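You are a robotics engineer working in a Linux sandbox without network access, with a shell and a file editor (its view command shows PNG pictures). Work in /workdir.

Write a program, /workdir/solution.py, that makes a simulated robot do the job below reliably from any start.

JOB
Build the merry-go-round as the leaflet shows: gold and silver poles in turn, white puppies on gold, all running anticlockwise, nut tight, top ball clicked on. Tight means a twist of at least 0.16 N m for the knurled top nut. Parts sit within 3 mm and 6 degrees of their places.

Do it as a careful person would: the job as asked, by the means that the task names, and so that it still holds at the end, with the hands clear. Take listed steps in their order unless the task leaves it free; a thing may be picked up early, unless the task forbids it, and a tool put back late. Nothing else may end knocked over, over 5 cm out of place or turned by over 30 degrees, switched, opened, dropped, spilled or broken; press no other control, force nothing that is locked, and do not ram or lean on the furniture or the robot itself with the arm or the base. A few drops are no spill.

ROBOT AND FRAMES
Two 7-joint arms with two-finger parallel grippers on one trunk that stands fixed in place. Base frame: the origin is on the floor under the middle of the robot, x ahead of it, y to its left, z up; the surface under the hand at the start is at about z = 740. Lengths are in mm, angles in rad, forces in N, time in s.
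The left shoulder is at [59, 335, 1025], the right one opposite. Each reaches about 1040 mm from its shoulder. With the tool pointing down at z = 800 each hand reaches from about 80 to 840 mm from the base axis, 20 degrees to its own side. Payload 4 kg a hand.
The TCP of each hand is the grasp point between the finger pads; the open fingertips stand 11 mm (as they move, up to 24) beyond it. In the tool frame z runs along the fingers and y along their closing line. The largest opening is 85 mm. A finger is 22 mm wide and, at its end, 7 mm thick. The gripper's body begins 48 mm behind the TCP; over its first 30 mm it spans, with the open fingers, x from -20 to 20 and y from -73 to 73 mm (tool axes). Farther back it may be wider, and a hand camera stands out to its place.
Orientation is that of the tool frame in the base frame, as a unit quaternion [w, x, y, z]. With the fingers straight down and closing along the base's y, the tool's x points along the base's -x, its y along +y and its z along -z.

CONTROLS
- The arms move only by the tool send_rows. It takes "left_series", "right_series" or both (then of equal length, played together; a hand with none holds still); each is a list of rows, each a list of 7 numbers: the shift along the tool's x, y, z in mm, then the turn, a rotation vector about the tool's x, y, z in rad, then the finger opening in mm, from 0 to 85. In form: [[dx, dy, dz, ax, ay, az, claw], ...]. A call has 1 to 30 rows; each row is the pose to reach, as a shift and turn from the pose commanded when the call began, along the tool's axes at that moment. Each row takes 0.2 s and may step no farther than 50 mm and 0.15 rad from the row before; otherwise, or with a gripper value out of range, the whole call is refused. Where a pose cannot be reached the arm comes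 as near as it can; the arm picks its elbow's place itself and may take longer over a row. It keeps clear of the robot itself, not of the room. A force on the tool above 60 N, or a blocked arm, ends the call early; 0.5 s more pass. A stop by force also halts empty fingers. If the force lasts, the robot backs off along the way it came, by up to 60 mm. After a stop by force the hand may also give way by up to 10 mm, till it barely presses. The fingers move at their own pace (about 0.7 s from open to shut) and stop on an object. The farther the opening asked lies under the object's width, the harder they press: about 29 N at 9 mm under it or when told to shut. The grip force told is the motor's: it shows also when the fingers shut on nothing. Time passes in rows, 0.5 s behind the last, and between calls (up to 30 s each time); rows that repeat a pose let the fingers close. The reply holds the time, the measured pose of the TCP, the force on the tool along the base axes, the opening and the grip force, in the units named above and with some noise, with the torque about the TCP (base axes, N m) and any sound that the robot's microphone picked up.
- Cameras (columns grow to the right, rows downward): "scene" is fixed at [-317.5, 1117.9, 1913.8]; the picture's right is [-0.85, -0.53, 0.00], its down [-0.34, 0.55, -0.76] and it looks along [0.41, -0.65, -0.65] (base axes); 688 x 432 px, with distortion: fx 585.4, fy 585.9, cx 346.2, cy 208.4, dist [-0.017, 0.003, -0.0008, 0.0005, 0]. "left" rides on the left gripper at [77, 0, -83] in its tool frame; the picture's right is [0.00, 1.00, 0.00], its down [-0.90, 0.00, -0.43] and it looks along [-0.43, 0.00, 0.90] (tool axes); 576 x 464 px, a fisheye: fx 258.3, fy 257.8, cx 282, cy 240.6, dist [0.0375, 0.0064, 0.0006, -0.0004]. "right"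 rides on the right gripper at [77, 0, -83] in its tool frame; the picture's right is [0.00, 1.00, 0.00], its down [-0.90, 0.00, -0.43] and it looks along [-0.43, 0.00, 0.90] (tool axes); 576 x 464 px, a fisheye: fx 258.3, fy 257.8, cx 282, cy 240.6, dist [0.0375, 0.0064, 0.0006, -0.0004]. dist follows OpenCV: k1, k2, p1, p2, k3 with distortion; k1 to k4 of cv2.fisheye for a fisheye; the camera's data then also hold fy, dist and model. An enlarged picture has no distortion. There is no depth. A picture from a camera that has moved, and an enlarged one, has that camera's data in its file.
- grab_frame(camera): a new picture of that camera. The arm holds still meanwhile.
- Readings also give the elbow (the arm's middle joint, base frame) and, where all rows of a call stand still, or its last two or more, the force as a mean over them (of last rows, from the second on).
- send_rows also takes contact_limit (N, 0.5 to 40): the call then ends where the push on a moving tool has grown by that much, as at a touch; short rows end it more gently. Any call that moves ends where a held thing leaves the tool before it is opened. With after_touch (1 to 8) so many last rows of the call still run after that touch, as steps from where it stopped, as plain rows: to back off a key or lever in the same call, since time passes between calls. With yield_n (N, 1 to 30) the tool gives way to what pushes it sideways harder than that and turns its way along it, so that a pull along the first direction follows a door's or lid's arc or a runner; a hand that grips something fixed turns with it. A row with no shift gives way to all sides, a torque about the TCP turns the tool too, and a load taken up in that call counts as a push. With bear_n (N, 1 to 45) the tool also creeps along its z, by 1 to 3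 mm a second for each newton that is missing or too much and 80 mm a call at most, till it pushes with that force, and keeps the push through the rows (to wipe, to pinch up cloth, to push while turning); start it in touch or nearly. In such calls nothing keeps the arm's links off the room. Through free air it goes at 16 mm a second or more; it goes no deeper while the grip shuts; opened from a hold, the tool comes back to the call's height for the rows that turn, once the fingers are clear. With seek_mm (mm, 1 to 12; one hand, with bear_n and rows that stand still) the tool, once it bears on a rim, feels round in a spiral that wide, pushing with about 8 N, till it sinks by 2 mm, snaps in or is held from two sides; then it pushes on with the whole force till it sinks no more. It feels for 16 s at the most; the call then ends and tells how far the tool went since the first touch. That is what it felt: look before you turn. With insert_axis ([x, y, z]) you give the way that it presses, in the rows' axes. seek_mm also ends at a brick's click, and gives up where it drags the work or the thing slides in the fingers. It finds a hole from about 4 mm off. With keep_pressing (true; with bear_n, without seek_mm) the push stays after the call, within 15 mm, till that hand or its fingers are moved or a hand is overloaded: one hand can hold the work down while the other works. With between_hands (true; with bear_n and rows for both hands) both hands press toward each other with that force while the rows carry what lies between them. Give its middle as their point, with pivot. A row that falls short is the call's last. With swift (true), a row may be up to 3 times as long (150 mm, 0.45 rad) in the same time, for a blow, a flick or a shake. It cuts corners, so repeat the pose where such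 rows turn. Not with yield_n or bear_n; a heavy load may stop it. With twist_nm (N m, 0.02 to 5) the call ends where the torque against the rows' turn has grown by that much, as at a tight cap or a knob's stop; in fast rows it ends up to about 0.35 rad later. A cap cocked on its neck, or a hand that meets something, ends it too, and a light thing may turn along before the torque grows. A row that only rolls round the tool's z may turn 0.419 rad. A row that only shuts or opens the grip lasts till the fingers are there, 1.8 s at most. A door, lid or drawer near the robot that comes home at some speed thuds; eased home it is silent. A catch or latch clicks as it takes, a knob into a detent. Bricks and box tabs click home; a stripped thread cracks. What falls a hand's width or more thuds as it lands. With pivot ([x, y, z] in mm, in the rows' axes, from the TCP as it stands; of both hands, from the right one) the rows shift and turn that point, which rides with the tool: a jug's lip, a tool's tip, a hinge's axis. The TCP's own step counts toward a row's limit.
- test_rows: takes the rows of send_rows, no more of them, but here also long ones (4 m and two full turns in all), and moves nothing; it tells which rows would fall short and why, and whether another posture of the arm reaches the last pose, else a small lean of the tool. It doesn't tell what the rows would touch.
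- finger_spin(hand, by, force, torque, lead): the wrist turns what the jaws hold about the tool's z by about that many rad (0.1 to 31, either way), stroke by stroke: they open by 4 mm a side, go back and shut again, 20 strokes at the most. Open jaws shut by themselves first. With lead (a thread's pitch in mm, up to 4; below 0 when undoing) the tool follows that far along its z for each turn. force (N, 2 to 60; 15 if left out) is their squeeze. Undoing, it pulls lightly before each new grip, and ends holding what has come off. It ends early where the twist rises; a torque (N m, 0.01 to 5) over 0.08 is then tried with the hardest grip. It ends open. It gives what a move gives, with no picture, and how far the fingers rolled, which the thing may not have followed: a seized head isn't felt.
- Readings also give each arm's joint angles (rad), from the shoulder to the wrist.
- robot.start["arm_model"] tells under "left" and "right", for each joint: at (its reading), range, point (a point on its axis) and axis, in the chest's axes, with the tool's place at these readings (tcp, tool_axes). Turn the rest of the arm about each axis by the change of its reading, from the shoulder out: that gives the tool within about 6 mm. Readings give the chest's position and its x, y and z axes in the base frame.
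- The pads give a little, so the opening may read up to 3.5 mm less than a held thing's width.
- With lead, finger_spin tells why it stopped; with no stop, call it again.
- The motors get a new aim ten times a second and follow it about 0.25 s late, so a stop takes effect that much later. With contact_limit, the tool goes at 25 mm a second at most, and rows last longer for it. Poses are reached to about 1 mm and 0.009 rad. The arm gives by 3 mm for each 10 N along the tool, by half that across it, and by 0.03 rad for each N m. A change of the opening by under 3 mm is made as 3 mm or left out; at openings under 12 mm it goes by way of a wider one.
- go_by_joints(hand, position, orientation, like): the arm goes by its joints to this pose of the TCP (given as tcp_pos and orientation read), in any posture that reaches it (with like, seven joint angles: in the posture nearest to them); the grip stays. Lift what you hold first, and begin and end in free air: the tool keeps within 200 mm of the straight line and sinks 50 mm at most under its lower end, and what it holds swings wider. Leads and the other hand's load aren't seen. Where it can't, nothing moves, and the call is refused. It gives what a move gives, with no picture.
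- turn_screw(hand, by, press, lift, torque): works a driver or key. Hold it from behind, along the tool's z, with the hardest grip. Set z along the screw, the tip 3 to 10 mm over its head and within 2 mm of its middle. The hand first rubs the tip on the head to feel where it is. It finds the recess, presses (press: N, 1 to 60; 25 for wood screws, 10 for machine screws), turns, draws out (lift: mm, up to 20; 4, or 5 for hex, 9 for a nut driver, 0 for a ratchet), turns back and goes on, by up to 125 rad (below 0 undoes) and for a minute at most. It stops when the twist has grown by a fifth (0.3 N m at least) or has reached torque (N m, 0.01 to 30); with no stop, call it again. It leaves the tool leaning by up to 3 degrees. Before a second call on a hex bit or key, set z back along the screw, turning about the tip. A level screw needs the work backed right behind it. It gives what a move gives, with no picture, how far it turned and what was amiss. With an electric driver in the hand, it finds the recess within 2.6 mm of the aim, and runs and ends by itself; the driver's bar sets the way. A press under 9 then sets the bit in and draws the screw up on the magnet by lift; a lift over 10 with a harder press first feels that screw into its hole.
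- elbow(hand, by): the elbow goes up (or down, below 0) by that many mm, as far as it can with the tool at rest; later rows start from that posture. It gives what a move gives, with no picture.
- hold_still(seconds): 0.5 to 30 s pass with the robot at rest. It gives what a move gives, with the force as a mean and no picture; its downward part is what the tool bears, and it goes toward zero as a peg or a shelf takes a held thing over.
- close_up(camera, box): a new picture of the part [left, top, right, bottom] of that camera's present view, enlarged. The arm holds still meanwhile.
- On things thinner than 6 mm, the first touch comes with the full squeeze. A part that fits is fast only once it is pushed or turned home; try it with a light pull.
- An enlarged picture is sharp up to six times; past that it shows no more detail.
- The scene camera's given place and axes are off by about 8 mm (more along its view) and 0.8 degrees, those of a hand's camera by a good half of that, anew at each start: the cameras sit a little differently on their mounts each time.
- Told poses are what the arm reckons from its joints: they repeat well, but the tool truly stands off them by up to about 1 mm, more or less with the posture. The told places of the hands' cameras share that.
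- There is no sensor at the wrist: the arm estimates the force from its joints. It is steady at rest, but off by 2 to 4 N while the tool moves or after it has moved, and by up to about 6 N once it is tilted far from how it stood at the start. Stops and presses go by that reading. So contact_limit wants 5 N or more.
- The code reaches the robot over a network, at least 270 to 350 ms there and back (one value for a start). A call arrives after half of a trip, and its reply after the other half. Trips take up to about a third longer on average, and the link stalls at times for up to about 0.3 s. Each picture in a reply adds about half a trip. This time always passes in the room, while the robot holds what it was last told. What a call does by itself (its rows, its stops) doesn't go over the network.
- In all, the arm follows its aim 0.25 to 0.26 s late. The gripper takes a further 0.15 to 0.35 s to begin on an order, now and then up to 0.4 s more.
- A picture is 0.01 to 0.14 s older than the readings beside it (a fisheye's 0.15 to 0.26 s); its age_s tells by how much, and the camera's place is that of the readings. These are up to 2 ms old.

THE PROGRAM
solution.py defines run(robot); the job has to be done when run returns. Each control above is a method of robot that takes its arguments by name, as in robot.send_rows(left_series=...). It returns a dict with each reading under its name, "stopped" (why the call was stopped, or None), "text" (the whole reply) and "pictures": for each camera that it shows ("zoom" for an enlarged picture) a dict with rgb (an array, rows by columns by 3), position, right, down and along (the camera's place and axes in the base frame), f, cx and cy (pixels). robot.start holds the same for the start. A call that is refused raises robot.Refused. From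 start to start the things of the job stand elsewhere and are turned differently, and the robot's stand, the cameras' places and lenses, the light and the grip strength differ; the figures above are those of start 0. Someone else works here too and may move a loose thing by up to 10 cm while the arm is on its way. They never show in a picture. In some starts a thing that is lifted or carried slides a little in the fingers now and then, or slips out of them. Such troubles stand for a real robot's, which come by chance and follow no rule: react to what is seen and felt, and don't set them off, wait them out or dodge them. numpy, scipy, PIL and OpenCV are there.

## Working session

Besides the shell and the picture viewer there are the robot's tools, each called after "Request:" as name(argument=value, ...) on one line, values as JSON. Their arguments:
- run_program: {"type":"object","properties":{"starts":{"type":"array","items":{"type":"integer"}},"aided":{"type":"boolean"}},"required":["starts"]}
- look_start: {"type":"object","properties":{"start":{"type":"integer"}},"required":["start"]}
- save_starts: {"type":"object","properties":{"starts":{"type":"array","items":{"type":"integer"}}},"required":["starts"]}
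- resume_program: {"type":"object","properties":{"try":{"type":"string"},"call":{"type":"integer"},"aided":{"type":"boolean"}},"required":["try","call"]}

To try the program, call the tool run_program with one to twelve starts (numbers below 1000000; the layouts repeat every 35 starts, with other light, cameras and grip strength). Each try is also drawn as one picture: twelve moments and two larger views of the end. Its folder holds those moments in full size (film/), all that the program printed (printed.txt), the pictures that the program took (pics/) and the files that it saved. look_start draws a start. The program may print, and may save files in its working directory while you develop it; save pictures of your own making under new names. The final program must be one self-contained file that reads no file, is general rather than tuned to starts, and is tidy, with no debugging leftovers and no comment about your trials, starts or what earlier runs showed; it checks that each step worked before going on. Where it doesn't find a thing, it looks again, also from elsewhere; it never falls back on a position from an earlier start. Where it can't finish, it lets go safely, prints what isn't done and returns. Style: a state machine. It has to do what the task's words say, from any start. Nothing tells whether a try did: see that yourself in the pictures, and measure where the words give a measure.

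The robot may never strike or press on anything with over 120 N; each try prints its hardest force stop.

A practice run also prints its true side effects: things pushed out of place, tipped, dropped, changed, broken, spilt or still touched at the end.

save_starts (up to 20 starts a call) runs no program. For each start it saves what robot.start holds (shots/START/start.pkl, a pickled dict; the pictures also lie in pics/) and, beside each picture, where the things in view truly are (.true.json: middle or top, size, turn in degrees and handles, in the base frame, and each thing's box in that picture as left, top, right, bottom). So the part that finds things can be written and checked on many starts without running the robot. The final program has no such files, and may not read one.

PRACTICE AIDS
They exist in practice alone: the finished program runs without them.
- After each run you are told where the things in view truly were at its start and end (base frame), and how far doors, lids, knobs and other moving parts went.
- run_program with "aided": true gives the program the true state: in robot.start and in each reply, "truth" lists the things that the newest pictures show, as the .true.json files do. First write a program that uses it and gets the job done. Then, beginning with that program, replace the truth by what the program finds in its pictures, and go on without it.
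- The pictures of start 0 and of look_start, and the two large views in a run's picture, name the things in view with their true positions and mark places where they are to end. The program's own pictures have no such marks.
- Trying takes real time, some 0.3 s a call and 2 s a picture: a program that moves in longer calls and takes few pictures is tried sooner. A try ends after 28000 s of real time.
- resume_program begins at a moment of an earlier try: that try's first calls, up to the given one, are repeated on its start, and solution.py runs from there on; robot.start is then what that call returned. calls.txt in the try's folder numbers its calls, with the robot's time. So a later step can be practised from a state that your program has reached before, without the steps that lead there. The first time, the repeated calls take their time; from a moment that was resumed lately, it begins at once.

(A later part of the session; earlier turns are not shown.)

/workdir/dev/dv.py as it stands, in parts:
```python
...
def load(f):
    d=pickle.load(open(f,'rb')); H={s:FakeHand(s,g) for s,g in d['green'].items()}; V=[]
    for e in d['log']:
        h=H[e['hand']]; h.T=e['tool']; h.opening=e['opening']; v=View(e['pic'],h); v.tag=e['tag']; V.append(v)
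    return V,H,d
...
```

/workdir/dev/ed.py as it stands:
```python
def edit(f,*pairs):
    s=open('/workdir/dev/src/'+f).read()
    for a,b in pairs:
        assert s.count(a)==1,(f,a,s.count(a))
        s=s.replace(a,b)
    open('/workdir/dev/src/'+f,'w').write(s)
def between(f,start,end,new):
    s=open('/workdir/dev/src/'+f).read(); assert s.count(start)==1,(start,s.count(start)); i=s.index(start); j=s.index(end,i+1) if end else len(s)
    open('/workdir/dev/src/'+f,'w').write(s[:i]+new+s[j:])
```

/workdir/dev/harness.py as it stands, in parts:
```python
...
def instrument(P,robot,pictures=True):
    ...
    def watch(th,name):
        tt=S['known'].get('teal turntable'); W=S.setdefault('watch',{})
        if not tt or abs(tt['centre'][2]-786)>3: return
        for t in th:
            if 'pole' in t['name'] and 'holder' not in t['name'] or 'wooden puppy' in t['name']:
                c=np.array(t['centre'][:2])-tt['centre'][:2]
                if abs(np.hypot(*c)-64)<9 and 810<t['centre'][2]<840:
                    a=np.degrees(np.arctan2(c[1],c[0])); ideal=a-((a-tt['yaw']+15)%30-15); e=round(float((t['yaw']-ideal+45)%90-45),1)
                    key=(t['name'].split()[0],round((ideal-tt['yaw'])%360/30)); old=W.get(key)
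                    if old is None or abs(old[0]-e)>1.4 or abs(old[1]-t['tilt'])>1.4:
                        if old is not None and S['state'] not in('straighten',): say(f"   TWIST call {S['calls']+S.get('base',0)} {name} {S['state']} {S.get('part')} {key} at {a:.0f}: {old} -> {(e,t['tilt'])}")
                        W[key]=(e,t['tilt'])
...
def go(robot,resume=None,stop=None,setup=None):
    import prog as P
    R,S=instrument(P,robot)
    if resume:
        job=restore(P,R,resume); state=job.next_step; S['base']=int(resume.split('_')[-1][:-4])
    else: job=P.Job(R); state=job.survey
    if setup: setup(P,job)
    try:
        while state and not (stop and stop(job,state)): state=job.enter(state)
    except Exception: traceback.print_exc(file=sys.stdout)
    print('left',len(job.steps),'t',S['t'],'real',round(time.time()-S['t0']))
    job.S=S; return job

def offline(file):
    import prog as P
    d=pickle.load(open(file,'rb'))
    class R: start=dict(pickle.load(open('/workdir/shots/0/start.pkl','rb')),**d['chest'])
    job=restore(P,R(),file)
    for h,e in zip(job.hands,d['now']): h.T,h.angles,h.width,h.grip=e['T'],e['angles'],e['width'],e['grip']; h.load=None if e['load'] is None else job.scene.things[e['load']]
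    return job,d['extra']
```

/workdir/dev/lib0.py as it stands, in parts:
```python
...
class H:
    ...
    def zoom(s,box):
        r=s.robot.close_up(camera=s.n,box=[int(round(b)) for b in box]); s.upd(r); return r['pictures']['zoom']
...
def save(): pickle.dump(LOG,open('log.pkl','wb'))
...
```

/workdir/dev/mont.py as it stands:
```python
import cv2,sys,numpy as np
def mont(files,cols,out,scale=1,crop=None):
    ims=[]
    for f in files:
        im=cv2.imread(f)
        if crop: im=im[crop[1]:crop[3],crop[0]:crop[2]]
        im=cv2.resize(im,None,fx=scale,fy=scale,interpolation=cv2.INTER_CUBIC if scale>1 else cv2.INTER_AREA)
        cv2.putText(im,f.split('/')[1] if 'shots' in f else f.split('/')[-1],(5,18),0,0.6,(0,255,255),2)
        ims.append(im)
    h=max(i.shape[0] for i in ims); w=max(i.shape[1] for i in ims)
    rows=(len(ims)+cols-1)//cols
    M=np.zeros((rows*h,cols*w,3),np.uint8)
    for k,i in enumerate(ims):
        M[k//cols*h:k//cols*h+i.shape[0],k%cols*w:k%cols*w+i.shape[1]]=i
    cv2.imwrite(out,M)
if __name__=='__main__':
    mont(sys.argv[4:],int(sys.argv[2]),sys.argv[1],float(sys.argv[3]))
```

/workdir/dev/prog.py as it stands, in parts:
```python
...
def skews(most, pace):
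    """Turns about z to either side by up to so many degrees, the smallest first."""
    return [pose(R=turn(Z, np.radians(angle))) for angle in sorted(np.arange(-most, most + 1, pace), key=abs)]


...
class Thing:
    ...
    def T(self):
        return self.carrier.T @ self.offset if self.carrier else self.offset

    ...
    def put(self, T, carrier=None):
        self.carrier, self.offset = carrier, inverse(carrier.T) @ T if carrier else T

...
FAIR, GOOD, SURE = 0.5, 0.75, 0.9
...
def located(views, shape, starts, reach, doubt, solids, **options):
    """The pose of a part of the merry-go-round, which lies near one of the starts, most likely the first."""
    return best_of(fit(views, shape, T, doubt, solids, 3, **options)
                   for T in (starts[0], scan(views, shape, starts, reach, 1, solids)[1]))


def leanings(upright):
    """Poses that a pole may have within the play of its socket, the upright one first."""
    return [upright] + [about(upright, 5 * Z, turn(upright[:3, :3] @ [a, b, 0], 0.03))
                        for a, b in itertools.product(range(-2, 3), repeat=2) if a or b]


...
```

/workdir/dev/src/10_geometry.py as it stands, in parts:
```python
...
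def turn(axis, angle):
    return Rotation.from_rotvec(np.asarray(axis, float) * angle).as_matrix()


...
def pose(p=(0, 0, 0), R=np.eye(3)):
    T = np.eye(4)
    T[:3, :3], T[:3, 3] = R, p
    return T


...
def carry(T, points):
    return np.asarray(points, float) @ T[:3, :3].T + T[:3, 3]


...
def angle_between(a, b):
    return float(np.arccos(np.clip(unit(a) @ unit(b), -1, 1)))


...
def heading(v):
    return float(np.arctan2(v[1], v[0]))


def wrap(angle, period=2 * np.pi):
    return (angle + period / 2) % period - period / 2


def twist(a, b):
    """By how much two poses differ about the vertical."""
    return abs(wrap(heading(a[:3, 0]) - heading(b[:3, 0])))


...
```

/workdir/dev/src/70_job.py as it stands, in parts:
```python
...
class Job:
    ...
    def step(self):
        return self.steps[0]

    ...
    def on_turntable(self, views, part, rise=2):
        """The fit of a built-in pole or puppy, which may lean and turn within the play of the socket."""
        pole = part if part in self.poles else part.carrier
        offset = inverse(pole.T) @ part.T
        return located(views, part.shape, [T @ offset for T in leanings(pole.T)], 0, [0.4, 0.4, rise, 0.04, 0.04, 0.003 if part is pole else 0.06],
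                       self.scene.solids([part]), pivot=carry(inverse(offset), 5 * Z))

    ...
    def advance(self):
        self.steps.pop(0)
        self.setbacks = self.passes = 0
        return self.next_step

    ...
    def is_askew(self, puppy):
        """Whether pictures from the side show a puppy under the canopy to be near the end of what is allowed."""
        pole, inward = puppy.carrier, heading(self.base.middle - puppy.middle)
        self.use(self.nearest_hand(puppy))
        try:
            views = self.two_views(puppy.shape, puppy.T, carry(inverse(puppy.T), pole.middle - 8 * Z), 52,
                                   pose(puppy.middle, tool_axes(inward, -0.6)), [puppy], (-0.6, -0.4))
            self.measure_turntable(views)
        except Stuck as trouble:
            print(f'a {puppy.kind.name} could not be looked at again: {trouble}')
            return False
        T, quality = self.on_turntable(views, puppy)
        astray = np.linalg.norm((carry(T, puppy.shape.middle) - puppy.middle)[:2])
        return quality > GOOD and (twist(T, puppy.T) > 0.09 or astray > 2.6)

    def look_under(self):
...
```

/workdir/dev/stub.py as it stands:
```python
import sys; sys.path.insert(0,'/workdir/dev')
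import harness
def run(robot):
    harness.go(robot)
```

```bash
cd /workdir; d=$(ls -d runs/* | tail -1); echo $d; cat $d/printed.txt | head -30; grep -v "loc#\|fit#\|held#" $d/log.txt | cut -c1-330 | head -150
```

```text
runs/040_start62
grasp: the fingers closed to 0.0 mm on the bead
inspect: the bead is not where it was
left 0 t 2969.5 real 2334
[672 t=0 real=0] next_step nut
[672 t=0 real=0] choose nut
[672 t=0 real=1] aim nut
[678 t=1363 real=9] inspect nut
   meas#2 q=0.97 at [ 559.1 -289.7  764.3] d=[-0.  -2.2  0.4] rot=[-0.  -0.  -0.3] lean=0.0
[684 t=1372 real=19] grasp nut
   pick right tilt 0 yaw 180 open 41.6 cost 0.28
[691 t=1384 real=31] insert nut
[699 t=1397 real=53] release nut
[701 t=1400 real=59] check nut
[702 t=1400 real=60] done nut
[702 t=1400 real=60] next_step nut
   truth leans [('g', 82, 0), ('s', 141, 0), ('g', -158, 0), ('s', -99, 2), ('g', -37, 0)] table -158.0 0
[702 t=1400 real=60] screw nut
   TWIST call 717 finger_spin screw nut ('silver', 2) at -100: (1.0, 2) -> (0.0, 4)
   TWIST call 717 finger_spin screw nut ('brown', 2) at -101: (1.0, 2) -> (0.0, 4)
   call 717 finger_spin stopped=None {'fingers rolled': 15.708, 'strokes': 6}  left: F=[-0.7, 1.0, -0.1] w=41.5 p=[565.6, 20.6, 965.8]
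   call 718 finger_spin stopped=None {'fingers rolled': 12.392, 'strokes': 5}  left: F=[-0.1, -0.1, 0.4] w=41.5 p=[565.6, 20.3, 964.7]
   call 719 finger_spin stopped=the twist at the wrist rose to the torque asked for {'fingers rolled': 9.442, 'strokes': 6}  left: F=[-0.6, 0.8, 1.8] w=41.5 p=[565.7, 20.7, 963.5]
[720 t=1615 real=471] check nut
[721 t=1615 real=472] done nut
[721 t=1615 real=472] next_step turntable
   truth leans [('g', 82, 0), ('s', 141, 0), ('g', -158, 0), ('s', -100, 4), ('g', -37, 0)] table -158.0 0
[721 t=1615 real=472] look_under turntable
   UNDER look_under white puppy q=0.85 twist=-0.2 astray=0.4 lean=0.1 true=[(-0.0, 0)]
   UNDER look_under brown puppy q=0.84 twist=0.3 astray=0.3 lean=0.3 true=[(0.0, 0)]
   UNDER look_under brown puppy q=0.80 twist=0.4 astray=0.4 lean=0.4 true=[(0.0, 0)]
   UNDER look_under white puppy q=0.82 twist=-0.1 astray=0.6 lean=0.1 true=[(0.0, 0)]
   UNDER look_under white puppy q=0.88 twist=-0.1 astray=0.6 lean=0.7 true=[(0.0, 0)]
   UNDER look_under brown puppy q=0.81 twist=0.0 astray=2.6 lean=3.9 true=[(0.0, 4)]
[762 t=1730 real=580] next_step nut
[762 t=1730 real=580] unscrew nut
   call 775 finger_spin stopped=None {'fingers rolled': -14.137, 'strokes': 6} t: 1826.2 left_tcp_pos: [565.9, 20.1, 962.7] left_orientation: [0.003, 0.455, 0.891, -0.003] left_contact_force: [-0.4, 0.7, -0.6] left_mean force: [-0.49, 0.72, -0.71] left_wrist_torque: [-0.08, -0.1 left: F=[-0.4, 0.7, -0.6] w=41.5 p=[565.9, 20.1, 9
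   call 776 finger_spin stopped=None {'fingers rolled': -12.741, 'strokes': 5} t: 1896.3 left_tcp_pos: [565.2, 20.6, 965.5] left_orientation: [0.007, 0.38, 0.925, 0.005] left_contact_force: [-1.1, -0.5, 0.4] left_mean force: [-1.09, -0.46, 0.37] left_wrist_torque: [0.17, -0.23,  left: F=[-1.1, -0.5, 0.4] w=41.5 p=[565.2, 20.6, 9
   call 777 finger_spin stopped=it has come off its thread and is still held {'fingers rolled': -12.741, 'strokes': 5} t: 1964.5 left_tcp_pos: [565.0, 19.3, 973.1] left_orientation: [0.003, 0.298, 0.954, 0.008] left_contact_force: [0.4, -0.4, 1.3] left_wrist_torque: [0.05, 0.0, 0.1] left_width: 27.5 left_grip_force: 3 left: F=[0
[779 t=1968 real=1147] next_step nut
[779 t=1968 real=1147] take_off nut
[779 t=1968 real=1148] choose nut
[779 t=1968 real=1149] aim nut
[781 t=1974 real=1153] inspect nut
   meas#26 q=0.98 at [565.8  19.3 946.9] d=[ 0.1 -0.6  0.3] rot=[-0.  -0.  -0.6] lean=0.0
[788 t=1984 real=1163] grasp nut
   pick right tilt 0 yaw 171 open 41.6 cost 1.72
[795 t=1996 real=1182] insert nut
[801 t=2006 real=1196] release nut
[803 t=2010 real=1199] next_step nut
[803 t=2010 real=1199] take_off nut
[803 t=2010 real=1199] next_step bead
[803 t=2010 real=1199] take_off bead
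[803 t=2010 real=1200] choose bead
[803 t=2010 real=1200] aim bead
[805 t=2016 real=1204] inspect bead
   meas#29 q=0.87 at [565.5  20.2 923.3] d=[-0.1  0.3 -0.2] rot=[-0.  -0.  -6.1] lean=0.0 true-[-0.5  0.8  0.7]
[813 t=2028 real=1217] grasp bead
   pick left tilt 0 yaw -165 open 40.4 cost 1.19
   TWIST call 820 send_rows grasp bead ('white', 4) at -37: (0.0, 0) -> (-3.0, 4)
   TWIST call 820 send_rows grasp bead ('gold', 4) at -37: (0.0, 0) -> (0.0, 4)
[821 t=2044 real=1236] insert bead
[828 t=2055 real=1246] release bead
[830 t=2059 real=1248] next_step bead
[830 t=2059 real=1248] take_off bead
[830 t=2059 real=1248] next_step canopy
[830 t=2059 real=1248] take_off canopy
[830 t=2059 real=1249] choose canopy
[830 t=2059 real=1249] aim canopy
[830 t=2059 real=1249] inspect canopy
   meas#32 q=0.96 at [564.4  20.8 891.2] d=[-1.2  0.9 -0.2] rot=[-0.  -0.   0.2] lean=0.0 true-[0.6 0.2 0.8]
[836 t=2069 real=1258] grasp canopy
   pick left tilt 0 yaw 157 open 42 cost 1.0
[843 t=2082 real=1272] insert canopy
[850 t=2094 real=1285] release canopy
[852 t=2097 real=1287] next_step canopy
[852 t=2097 real=1287] take_off canopy
[852 t=2097 real=1287] next_step turntable
[852 t=2097 real=1287] review turntable
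   UNDER review white puppy q=0.87 twist=-2.2 astray=3.5 lean=4.0 true=[(-3.0, 4)]
   UNDER review brown puppy q=0.83 twist=0.1 astray=0.5 lean=0.5 true=[(0.0, 0)]
   UNDER review white puppy q=0.71 twist=-0.3 astray=0.4 lean=0.1 true=[(-0.0, 0)]
   UNDER review brown puppy q=0.90 twist=0.3 astray=0.4 lean=0.7 true=[(0.0, 0)]
   UNDER review white puppy q=0.89 twist=0.0 astray=0.3 lean=0.2 true=[(0.0, 0)]
   UNDER review brown puppy q=0.85 twist=0.1 astray=2.7 lean=4.1 true=[(0.0, 4)]
[858 t=2104 real=1312] straighten turntable
[868 t=2145 real=1343] straighten turntable
[876 t=2162 real=1365] review turntable
   UNDER review white puppy q=0.92 twist=-2.0 astray=0.5 lean=0.6 true=[(-2.0, 1)]
   UNDER review brown puppy q=0.89 twist=0.1 astray=0.5 lean=0.4 true=[(0.0, 0)]
   UNDER review white puppy q=0.82 twist=-0.1 astray=0.4 lean=0.2 true=[(-0.0, 0)]
   UNDER review brown puppy q=0.87 twist=0.3 astray=0.3 lean=0.4 true=[(0.0, 0)]
   UNDER review white puppy q=0.85 twist=0.1 astray=0.2 lean=0.4 true=[(0.0, 0)]
   UNDER review brown puppy q=0.84 twist=-0.1 astray=1.4 lean=1.9 true=[(0.0, 1)]
[884 t=2181 real=1395] straighten turntable
[894 t=2220 real=1427] review turntable
   UNDER review white puppy q=0.86 twist=-1.9 astray=0.6 lean=0.7 true=[(-2.0, 1)]
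   UNDER review brown puppy q=0.83 twist=0.1 astray=0.4 lean=0.5 true=[(0.0, 0)]
   UNDER review white puppy q=0.83 twist=-0.2 astray=0.3 lean=0.1 true=[(-0.0, 0)]
   UNDER review brown puppy q=0.88 twist=0.2 astray=0.3 lean=0.5 true=[(0.0, 0)]
   UNDER review white puppy q=0.86 twist=0.0 astray=0.1 lean=0.2 true=[(0.0, 0)]
   UNDER review brown puppy q=0.78 twist=0.2 astray=1.2 lean=1.6 true=[(0.0, 1)]
[910 t=2273 real=1483] next_step canopy
[910 t=2273 real=1483] choose canopy
[910 t=2273 real=1484] aim canopy
[916 t=2291 real=1498] inspect canopy
   meas#76 q=0.94 at [599.9 541.6 763.5] d=[-0.1  1.6 -0.3] rot=[ 0. -0.  0.] lean=0.0 true-[ 0.1 -0.6  0.5]
[922 t=2304 real=1510] grasp canopy
   pick left tilt 0 yaw 105 open 42 cost -0.36
[929 t=2317 real=1521] insert canopy
[938 t=2334 real=1544] release canopy
[940 t=2338 real=1547] check canopy
[941 t=2338 real=1548] done canopy
[941 t=2338 real=1548] next_step bead
[941 t=2338 real=1548] choose bead
[941 t=2338 real=1548] aim bead
[947 t=2347 real=1555] inspect bead
   meas#82 q=0.96 at [439.4 500.  748. ] d=[-0.6  0.   0. ] rot=[0.  0.  0.3] lean=0.0 true-[-0.4 -0.  -0. ]
[953 t=2356 real=1563] grasp bead
   pick left tilt 0 yaw -180 open 40.4 cost -0.54
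  !! grasp: the fingers closed to 0.0 mm on the bead
[959 t=2366 real=1569] recover bead
[961 t=2370 real=1571] next_step bead
[961 t=2370 real=1571] choose bead
[961 t=2370 real=1572] aim bead
[968 t=2380 real=1581] inspect bead
   meas#85 q=0.00 at [440.3 501.1 745.4] d=[ 0.9  1.1 -2.6] rot=[ 0. -0. -0.] lean=0.0 true-[ 83.7 -43.1   2.6]
  !! inspect: the bead is not where it was
[974 t=2389 real=1590] recover bead
[974 t=2389 real=1590] search bead
    moved: [('bead', [439, 500, 748], [526, 459, 748], 0)]
[1003 t=2437 real=1629] next_step bead
[1003 t=2437 real=1629] choose bead
[1003 t=2437 real=1629] aim bead
[1011 t=2450 real=1641] inspect bead
   meas#87 q=0.97 at [524.8 458.3 748.1] d=[-0.7 -0.3 -0.1] rot=[ 0.  0. -0.] lean=0.0 true-[-0.8 -0.3 -0.1]
[1017 t=2458 real=1648] grasp bead
   pick left tilt 0 yaw -90 open 40.4 cost -0.48
[1024 t=2470 real=1656] insert bead
[1032 t=2486 real=1677] release bead
[1034 t=2489 real=1681] check bead
[1035 t=2489 real=1682] done bead
[1035 t=2489 real=1682] next_step nut
[1035 t=2489 real=1682] choose nut
[1035 t=2489 real=1683] aim nut
[1044 t=2504 real=1695] inspect nut
   meas#93 q=0.96 at [ 439.6 -479.9  746.4] d=[-0.4  0.1  0.4] rot=[-0.   0.   0.6] lean=0.0 true-[ 0.4  0.9 -0.4]
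[1050 t=2513 real=1702] grasp nut
   pick right tilt 0 yaw 151 open 41.6 cost -0.27
[1057 t=2525 real=1712] insert nut
[1065 t=2539 real=1728] release nut
[1067 t=2542 real=1732] check nut
[1068 t=2542 real=1733] done nut
[1068 t=2542 real=1733] next_step nut
```

```bash
cd /workdir; d=runs/040_start62; grep -v "loc#\|fit#\|held#" $d/log.txt | cut -c1-230 | tail -n +150; ls $d/fits | grep look_under | head -12 | tr '\n' ' '; python3 dev/mont.py dev/m1.png 2 0.62 $(ls $d/fits/*look_under.jpg | head -12 | awk 'NR%2==0')
```

```text
[1068 t=2542 real=1733] next_step nut
[1068 t=2542 real=1733] screw nut
   call 1083 finger_spin stopped=None {'fingers rolled': 15.882, 'strokes': 6}  left: F=[-0.4, 0.7, -0.4] w=41.5 p=[565.0, 20.7, 965.7]
   call 1084 finger_spin stopped=None {'fingers rolled': 15.708, 'strokes': 6}  left: F=[1.1, 0.6, 0.6] w=41.5 p=[565.3, 20.8, 963.8]
   call 1085 finger_spin stopped=the twist at the wrist rose to the torque asked for {'fingers rolled': 5.864, 'strokes': 4}  left: F=[1.4, 0.4, 1.4] w=41.5 p=[564.7, 20.9, 963.2]
[1086 t=2748 real=2119] check nut
[1087 t=2748 real=2120] done nut
[1087 t=2748 real=2120] next_step turntable
[1087 t=2748 real=2120] look_under turntable
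   UNDER look_under white puppy q=0.81 twist=-0.0 astray=0.3 lean=0.2 true=[(-0.0, 0)]
   UNDER look_under brown puppy q=0.87 twist=0.1 astray=0.3 lean=0.4 true=[(0.0, 0)]
   UNDER look_under brown puppy q=0.82 twist=0.3 astray=0.6 lean=0.6 true=[(0.0, 0)]
   UNDER look_under white puppy q=0.80 twist=-0.0 astray=0.6 lean=0.1 true=[(0.0, 0)]
   UNDER look_under white puppy q=0.84 twist=-1.8 astray=0.2 lean=0.6 true=[(-2.0, 1)]
   UNDER look_under brown puppy q=0.80 twist=0.2 astray=0.5 lean=0.5 true=[(0.0, 1)]
[1127 t=2864 real=2219] next_step top ball
[1127 t=2864 real=2219] choose top ball
[1127 t=2864 real=2219] aim top ball
[1133 t=2874 real=2226] inspect top ball
   meas#115 q=0.97 at [ 536.4 -408.2  752.8] d=[-0.8 -1.6 -0.1] rot=[0.1 0.5 4.5] lean=101.7 true-[-0.4  0.9  0.9]
[1139 t=2890 real=2238] grasp top ball
   pick right tilt 25 yaw -150 open 39.10506548673338 cost -0.0
[1146 t=2902 real=2246] insert top ball
   REFUSED go_by_joints it found no way there; nothing moved {'hand': 'right', 'position': [563.186, 1.925, 1020.0], 'orientation': [0.444, -0.499, 0.605, 0.433], 'like': [-0.038, 0.735, -0.181, 1.752, -1.511, 1.168, -0.77]} from 
[1155 t=2922 real=2273] release top ball
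[1157 t=2926 real=2278] click top ball
   call 1180 send_rows stopped=None {'heard': 'snap'}  left: F=[-0.8, 1.4, 12.6] w=0.0 p=[565.5, 19.5, 1000.5]
[1181 t=2964 real=2329] check top ball
[1182 t=2964 real=2330] done top ball
[1182 t=2964 real=2330] next_step 
[1182 t=2964 real=2330] finish 
011_look_under.jpg 012_look_under.jpg 013_look_under.jpg 014_look_under.jpg 015_look_under.jpg 016_look_under.jpg 017_look_under.jpg 018_look_under.jpg 019_look_under.jpg 020_look_under.jpg 021_look_under.jpg 022_look_under.jpg 
```

View /workdir/dev/m1.png

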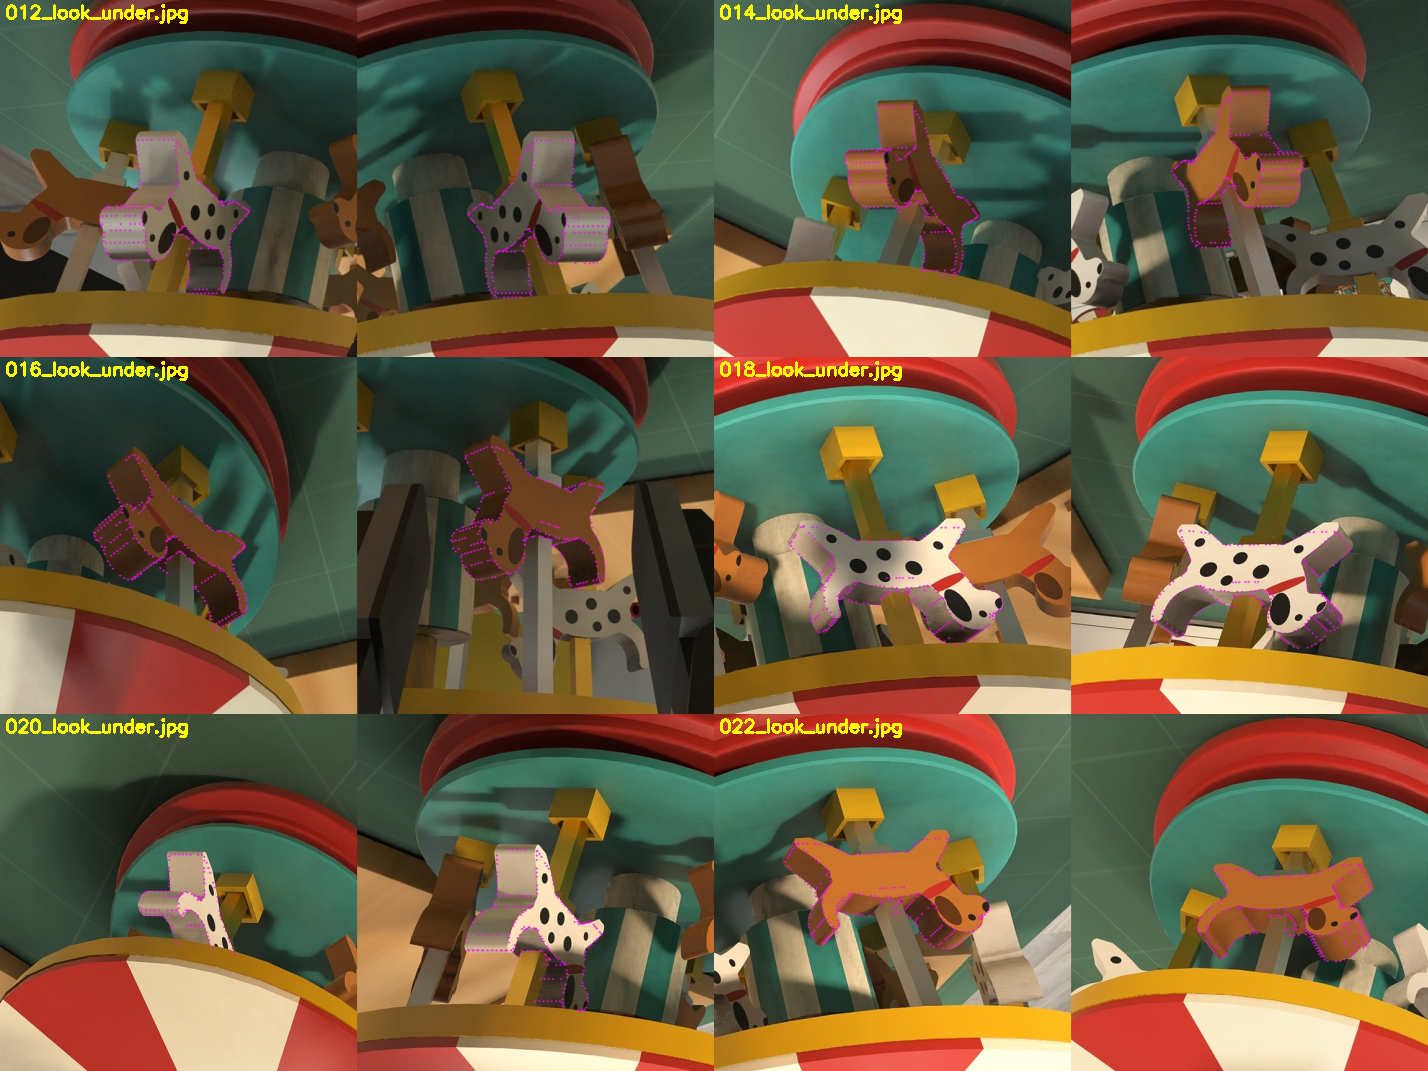

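```bash
cd /workdir/dev; for v in src_v2 src_v3 src_v4 src_v5 src; do echo == $v; grep -n -A5 "def done" $v/70_job.py | cut -c1-190; done; cat > t33.py <<'E'
import sys,glob,pickle,numpy as np, harness, prog as P
for run in sys.argv[1:]:
    cks=sorted(glob.glob(run+'/ck_*.pkl'),key=lambda f:int(f.split('_')[-1][:-4]))
    try: job,_=harness.offline(cks[-1])
    except Exception as e: print(run,'?',type(e)); continue
    print(run[-12:],[round(np.degrees(P.wrap(P.heading(p.T[:3,0])-P.heading(p.middle-job.base.middle)-np.pi/2))) for p in job.puppies])
E
python3 t33.py ../runs/026_* ../runs/034_* ../runs/036_*
```

```text
== src_v2
404:    def done(self):
405-        part = self.part
406-        part.put(max((self.seat @ spin for spin in part.kind.seatings), key=lambda T: T[:3, 0] @ part.T[:3, 0]), self.step.carrier)
407-        self.steps.pop(0)
408-        self.setbacks = self.passes = 0
409-        return self.next_step
== src_v3
408:    def done(self):
409-        part = self.part
410-        part.put(max((self.seat @ spin for spin in part.kind.seatings), key=lambda T: T[:3, 0] @ part.T[:3, 0]), self.step.carrier)
411-        self.steps.pop(0)
412-        self.setbacks = self.passes = 0
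413-        return self.next_step
== src_v4
441:    def done(self):
442-        part = self.part
443-        part.put(max((self.seat @ spin for spin in part.kind.seatings), key=lambda T: T[:3, 0] @ part.T[:3, 0]), self.step.carrier)
444-        self.steps.pop(0)
445-        self.setbacks = self.passes = 0
446-        return self.next_step
== src_v5
475:    def done(self):
476-        part = self.part
477-        part.put(max((self.seat @ spin for spin in part.kind.seatings), key=lambda T: T[:3, 0] @ part.T[:3, 0]), self.step.carrier)
478-        self.steps.pop(0)
479-        self.setbacks = self.passes = 0
480-        return self.next_step
== src
477:    def done(self):
478-        part = self.part
479-        part.put(max((self.seat @ spin for spin in part.kind.seatings), key=lambda T: T[:3, 0] @ part.T[:3, 0]), self.step.carrier)
480-        return self.advance()
481-
482-    def advance(self):
/026_start10 [-90, -1, 90, -1, -1, -90]
/026_start11 [-90, -90, -1, -1, -1, 90]
/026_start12 [-90, -1, -90, 90, -1, -1]
/026_start13 [-1, 90, -1, -90, -90, -179]
/026_start15 [56, 63, 55, 65, 71, 45]
/026_start16 [-90, 90, -1, -90, 90, -1]
s/026_start2 [-90, -90, -1, 90, -179, -1]
s/026_start3 [53, 43, 54, 63, 69, 62]
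s/026_start4 [-1, -90, -90, -90, -179, -179]
s/026_start6 [-90, 90, 90, -179, -1, -90]
s/026_start8 [50, 57, 48, 34, 66, 60]
s/026_start9 [-90, -1, -1, 90, -1, -1]
/034_start17 [-1, -90, -90, 90, -1, 90]
/034_start18 [-179, -1, -1, -90, -1, -179]
/034_start19 [90, -90, -1, -90, 90, 90]
/034_start20 [90, -179, -90, -90, 90, 90]
/034_start21 [-90, -179, -1, 90, 90, -1]
/034_start22 [-1, -1, -1, -90, 90, 90]
/034_start23 [-1, -1, 90, -90, -90, -90]
/034_start24 [-1, -179, -1, -90, -1, 90]
/034_start25 [90, 90, -90, -90, -1, -179]
/034_start26 [-90, 90, -1, -1, -90, -90]
/036_start28 [-1, -1, -90, -90, -179, -1]
/036_start29 [90, 90, -90, -90, -1, -1]
/036_start30 [-1, -90, -179, -90, -1, -179]
/036_start31 [-90, -179, -1, 90, -1, -90]
/036_start32 [-90, -179, -90, -179, -1, -1]
/036_start33 [-1, -1, -1, -1, 90, -1]
/036_start34 [-90, 90, -1, -90, -90, -90]
/036_start54 [90, -1, -90, -1, 90, 90]
/036_start58 [-90, -90, -1, -90, 90, -1]
/036_start62 [90, -1, -90, -90, -179, -179]
```

```bash
cd /workdir/dev; python3 - <<'E'
from ed import edit
edit('70_job.py',("""        part = self.part
        part.put(max((self.seat @ spin for spin in part.kind.seatings), key=lambda T: T[:3, 0] @ part.T[:3, 0]), self.step.carrier)
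        return self.advance()
""",'''        """Takes the part as built in. A pole gets its socket's axes, from which its puppy takes the way it runs."""
        part, seat = self.part, self.seat
        part.put(pose(seat[:3, 3], turn(Z, heading(part.T[:3, 0]))) if part is self.turntable else seat, self.step.carrier)
        return self.advance()
'''))
E
python3 build.py; ls /workdir/pics | head -30; ls /workdir/runs | head -12; ls /workdir/runs/00[1-3]*/ | head -40
```

```text
003_start1
004_start1
005_start5
005_start7
006_start7
007_start7
008_start0
008_start14
008_start16
008_start27
009_start0
009_start7
calls.txt
film
film.png
pics
printed.txt
solution.py
```

```bash
cd /workdir; ls runs/003_start1/pics runs/004_start1/pics pics | head -60; python3 - <<'E'
import glob
from PIL import Image
fs=sorted(glob.glob('/workdir/runs/00[34]_start1/pics/*.png'))
W=Image.new('RGB',(8*170,170*((len(fs)+7)//8)))
from PIL import ImageDraw
for k,f in enumerate(fs):
    im=Image.open(f).convert('RGB'); im.thumbnail((168,168)); ImageDraw.Draw(im).text((2,2),f.split('/')[3][:3]+f.split('/')[-1][:8],fill=(255,255,0)); W.paste(im,(k%8*170,k//8*170))
W.save('/workdir/dev/m1.png'); print(len(fs))
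E
```

```text
pics:

runs/003_start1/pics:
000_left.json
000_left.png
000_right.json
000_right.png
000_scene.json
000_scene.png
001_zoom.json
001_zoom.png
002_zoom.json
002_zoom.png
003_zoom.json
003_zoom.png
004_zoom.json
004_zoom.png
005_zoom.json
005_zoom.png
006_zoom.json
006_zoom.png
007_zoom.json
007_zoom.png
008_zoom.json
008_zoom.png
009_zoom.json
009_zoom.png

runs/004_start1/pics:
000_left.json
000_left.png
000_right.json
000_right.png
000_scene.json
000_scene.png
002_right.json
002_right.png
006_right.json
006_right.png
007_zoom.json
007_zoom.png
010_right.json
010_right.png
012_zoom.json
012_zoom.png
013_right.json
013_right.png
014_zoom.json
014_zoom.png
018_right.json
018_right.png
019_zoom.json
019_zoom.png
025_left.json
025_left.png
026_zoom.json
026_zoom.png
029_left.json
029_left.png
030_zoom.json
30
```

View /workdir/dev/m1.png

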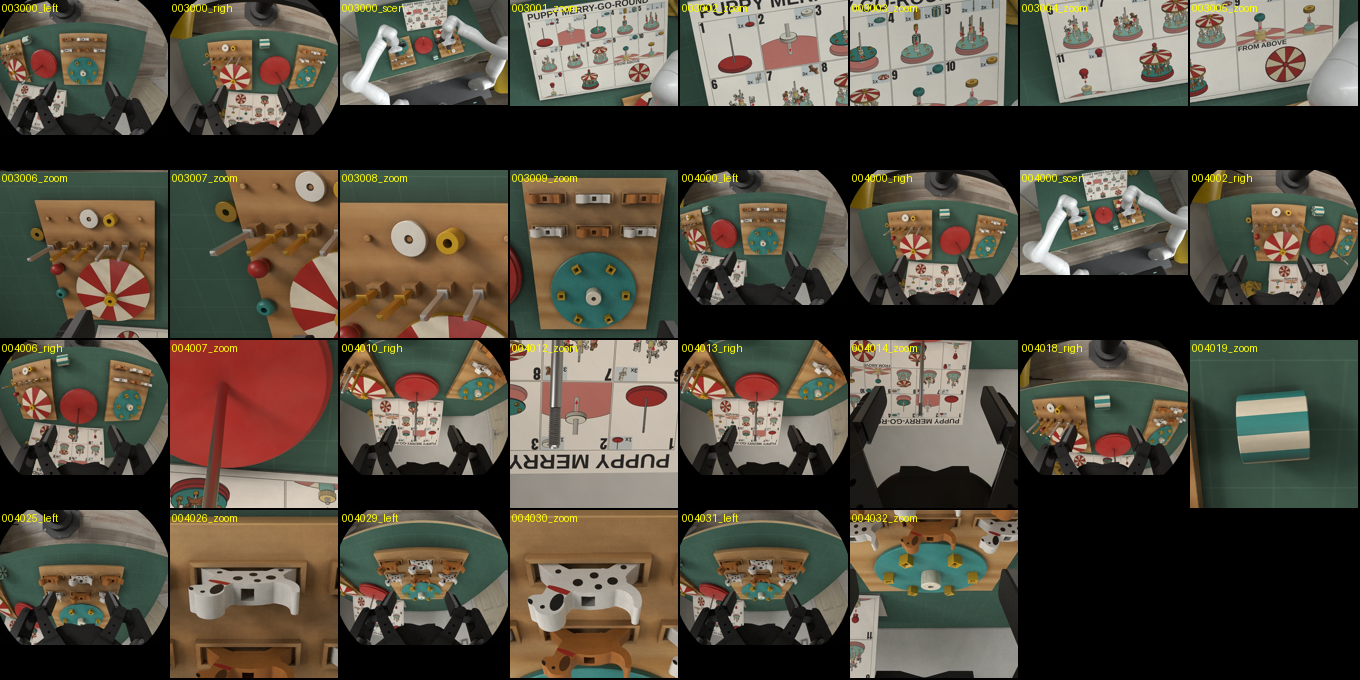

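```bash
cd /workdir; python3 - <<'E'
from PIL import Image
ims=[Image.open(f'/workdir/runs/003_start1/pics/00{k}_zoom.png').convert('RGB') for k in (2,3,4,5)]
w,h=ims[0].size; print(w,h)
W=Image.new('RGB',(2*w,2*h))
for k,im in enumerate(ims): W.paste(im,(k%2*w,k//2*h))
W.save('/workdir/dev/m1.png')
E
```

```text
688 433
```

View /workdir/dev/m1.png

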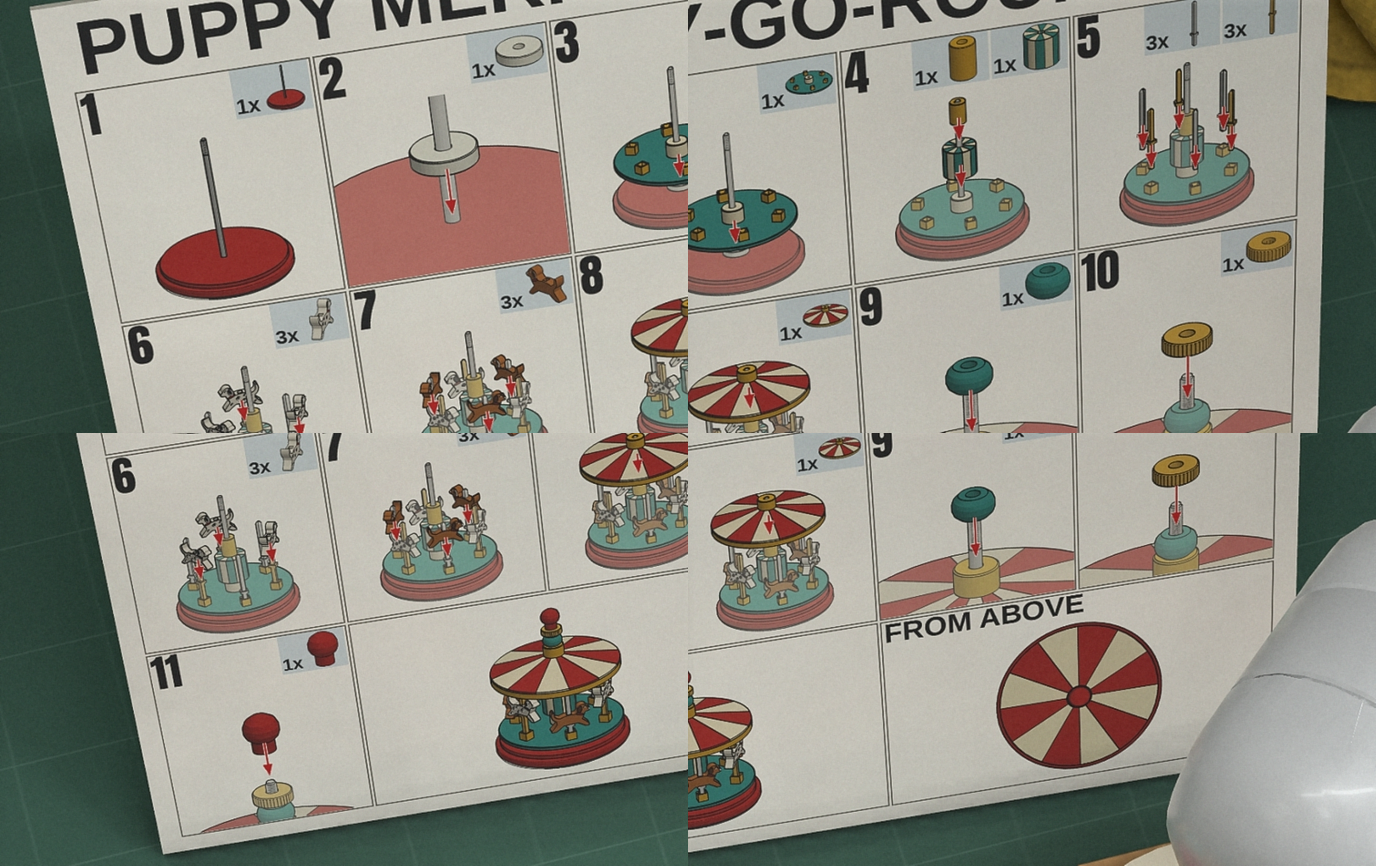

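```bash
cd /workdir/dev; python3 - <<'E'
from ed import edit
edit('70_job.py',("""        astray = np.linalg.norm((carry(T, puppy.shape.middle) - puppy.middle)[:2])
        return quality > GOOD and (twist(T, puppy.T) > 0.09 or astray > 2.6)
""","""        return quality > self.demand - 0.1 and (twist(T, puppy.T) > 0.09 or angle_between(T[:3, 2], Z) > 0.045)
"""),
("""        return located(views, part.shape, [T @ offset for T in leanings(pole.T)], 0, [0.4, 0.4, rise, 0.04, 0.04, 0.003 if part is pole else 0.06],
""","""        starts = [T @ offset for T in leanings(pole.T)] + [part.T @ skew for skew in skews(12, 4) if part is not pole]
        return located(views, part.shape, starts, 0, [0.4, 0.4, rise, 0.04, 0.04, 0.003 if part is pole else 0.06],
"""))
edit('../harness.py',("e=round(float((t['yaw']-ideal+45)%90-45),1)","e=round(float((t['yaw']-ideal+45)%90-45 if 'pole' in t['name'] else (t['yaw']-ideal)%180-90),1)"),
("    job.S=S; return job","    if S.get('watch'): print('true twist|lean:',*[f'{k[0][0]}{k[1]%12}:{v[0]:.0f}|{v[1]}' for k,v in sorted(S['watch'].items(),key=lambda e:e[0][1]%12)],'reworks',job.reworks)\n    job.S=S; return job"))
E
python3 build.py; cp stub.py ../solution.py
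cat > eye.py <<'E'
"""one row per run: the last side picture of each puppy (turned upright) and the last picture of the run, with no overlay"""
import sys,glob,json,pickle,numpy as np,cv2
rows=[]
for run in sys.argv[1:]:
    fs=sorted(glob.glob(run+'/fits/*_look_under.jpg'))[-12:]; ims=[]
    for f in fs[1::2]:
        d=pickle.load(open(f.split('_look')[0]+'.pkl','rb'))
        v=max(d['views'],key=lambda v:-abs(v['pic']['along'][2])); ims.append(cv2.resize(v['pic']['rgb'][::-1,::-1,::-1],(200,200),interpolation=cv2.INTER_AREA))
    last=sorted(glob.glob(run+'/pics/*zoom.png'))[-1]; ims.append(cv2.resize(cv2.imread(last),(200,200),interpolation=cv2.INTER_AREA))
    while len(ims)<7: ims.append(0*ims[0])
    row=np.hstack(ims); cv2.putText(row,run.split('/')[-1],(2,14),0,0.5,(0,255,255),1); rows.append(row)
cv2.imwrite('/workdir/dev/m1.png',np.vstack(rows))
E
```

```text
(no output)
```

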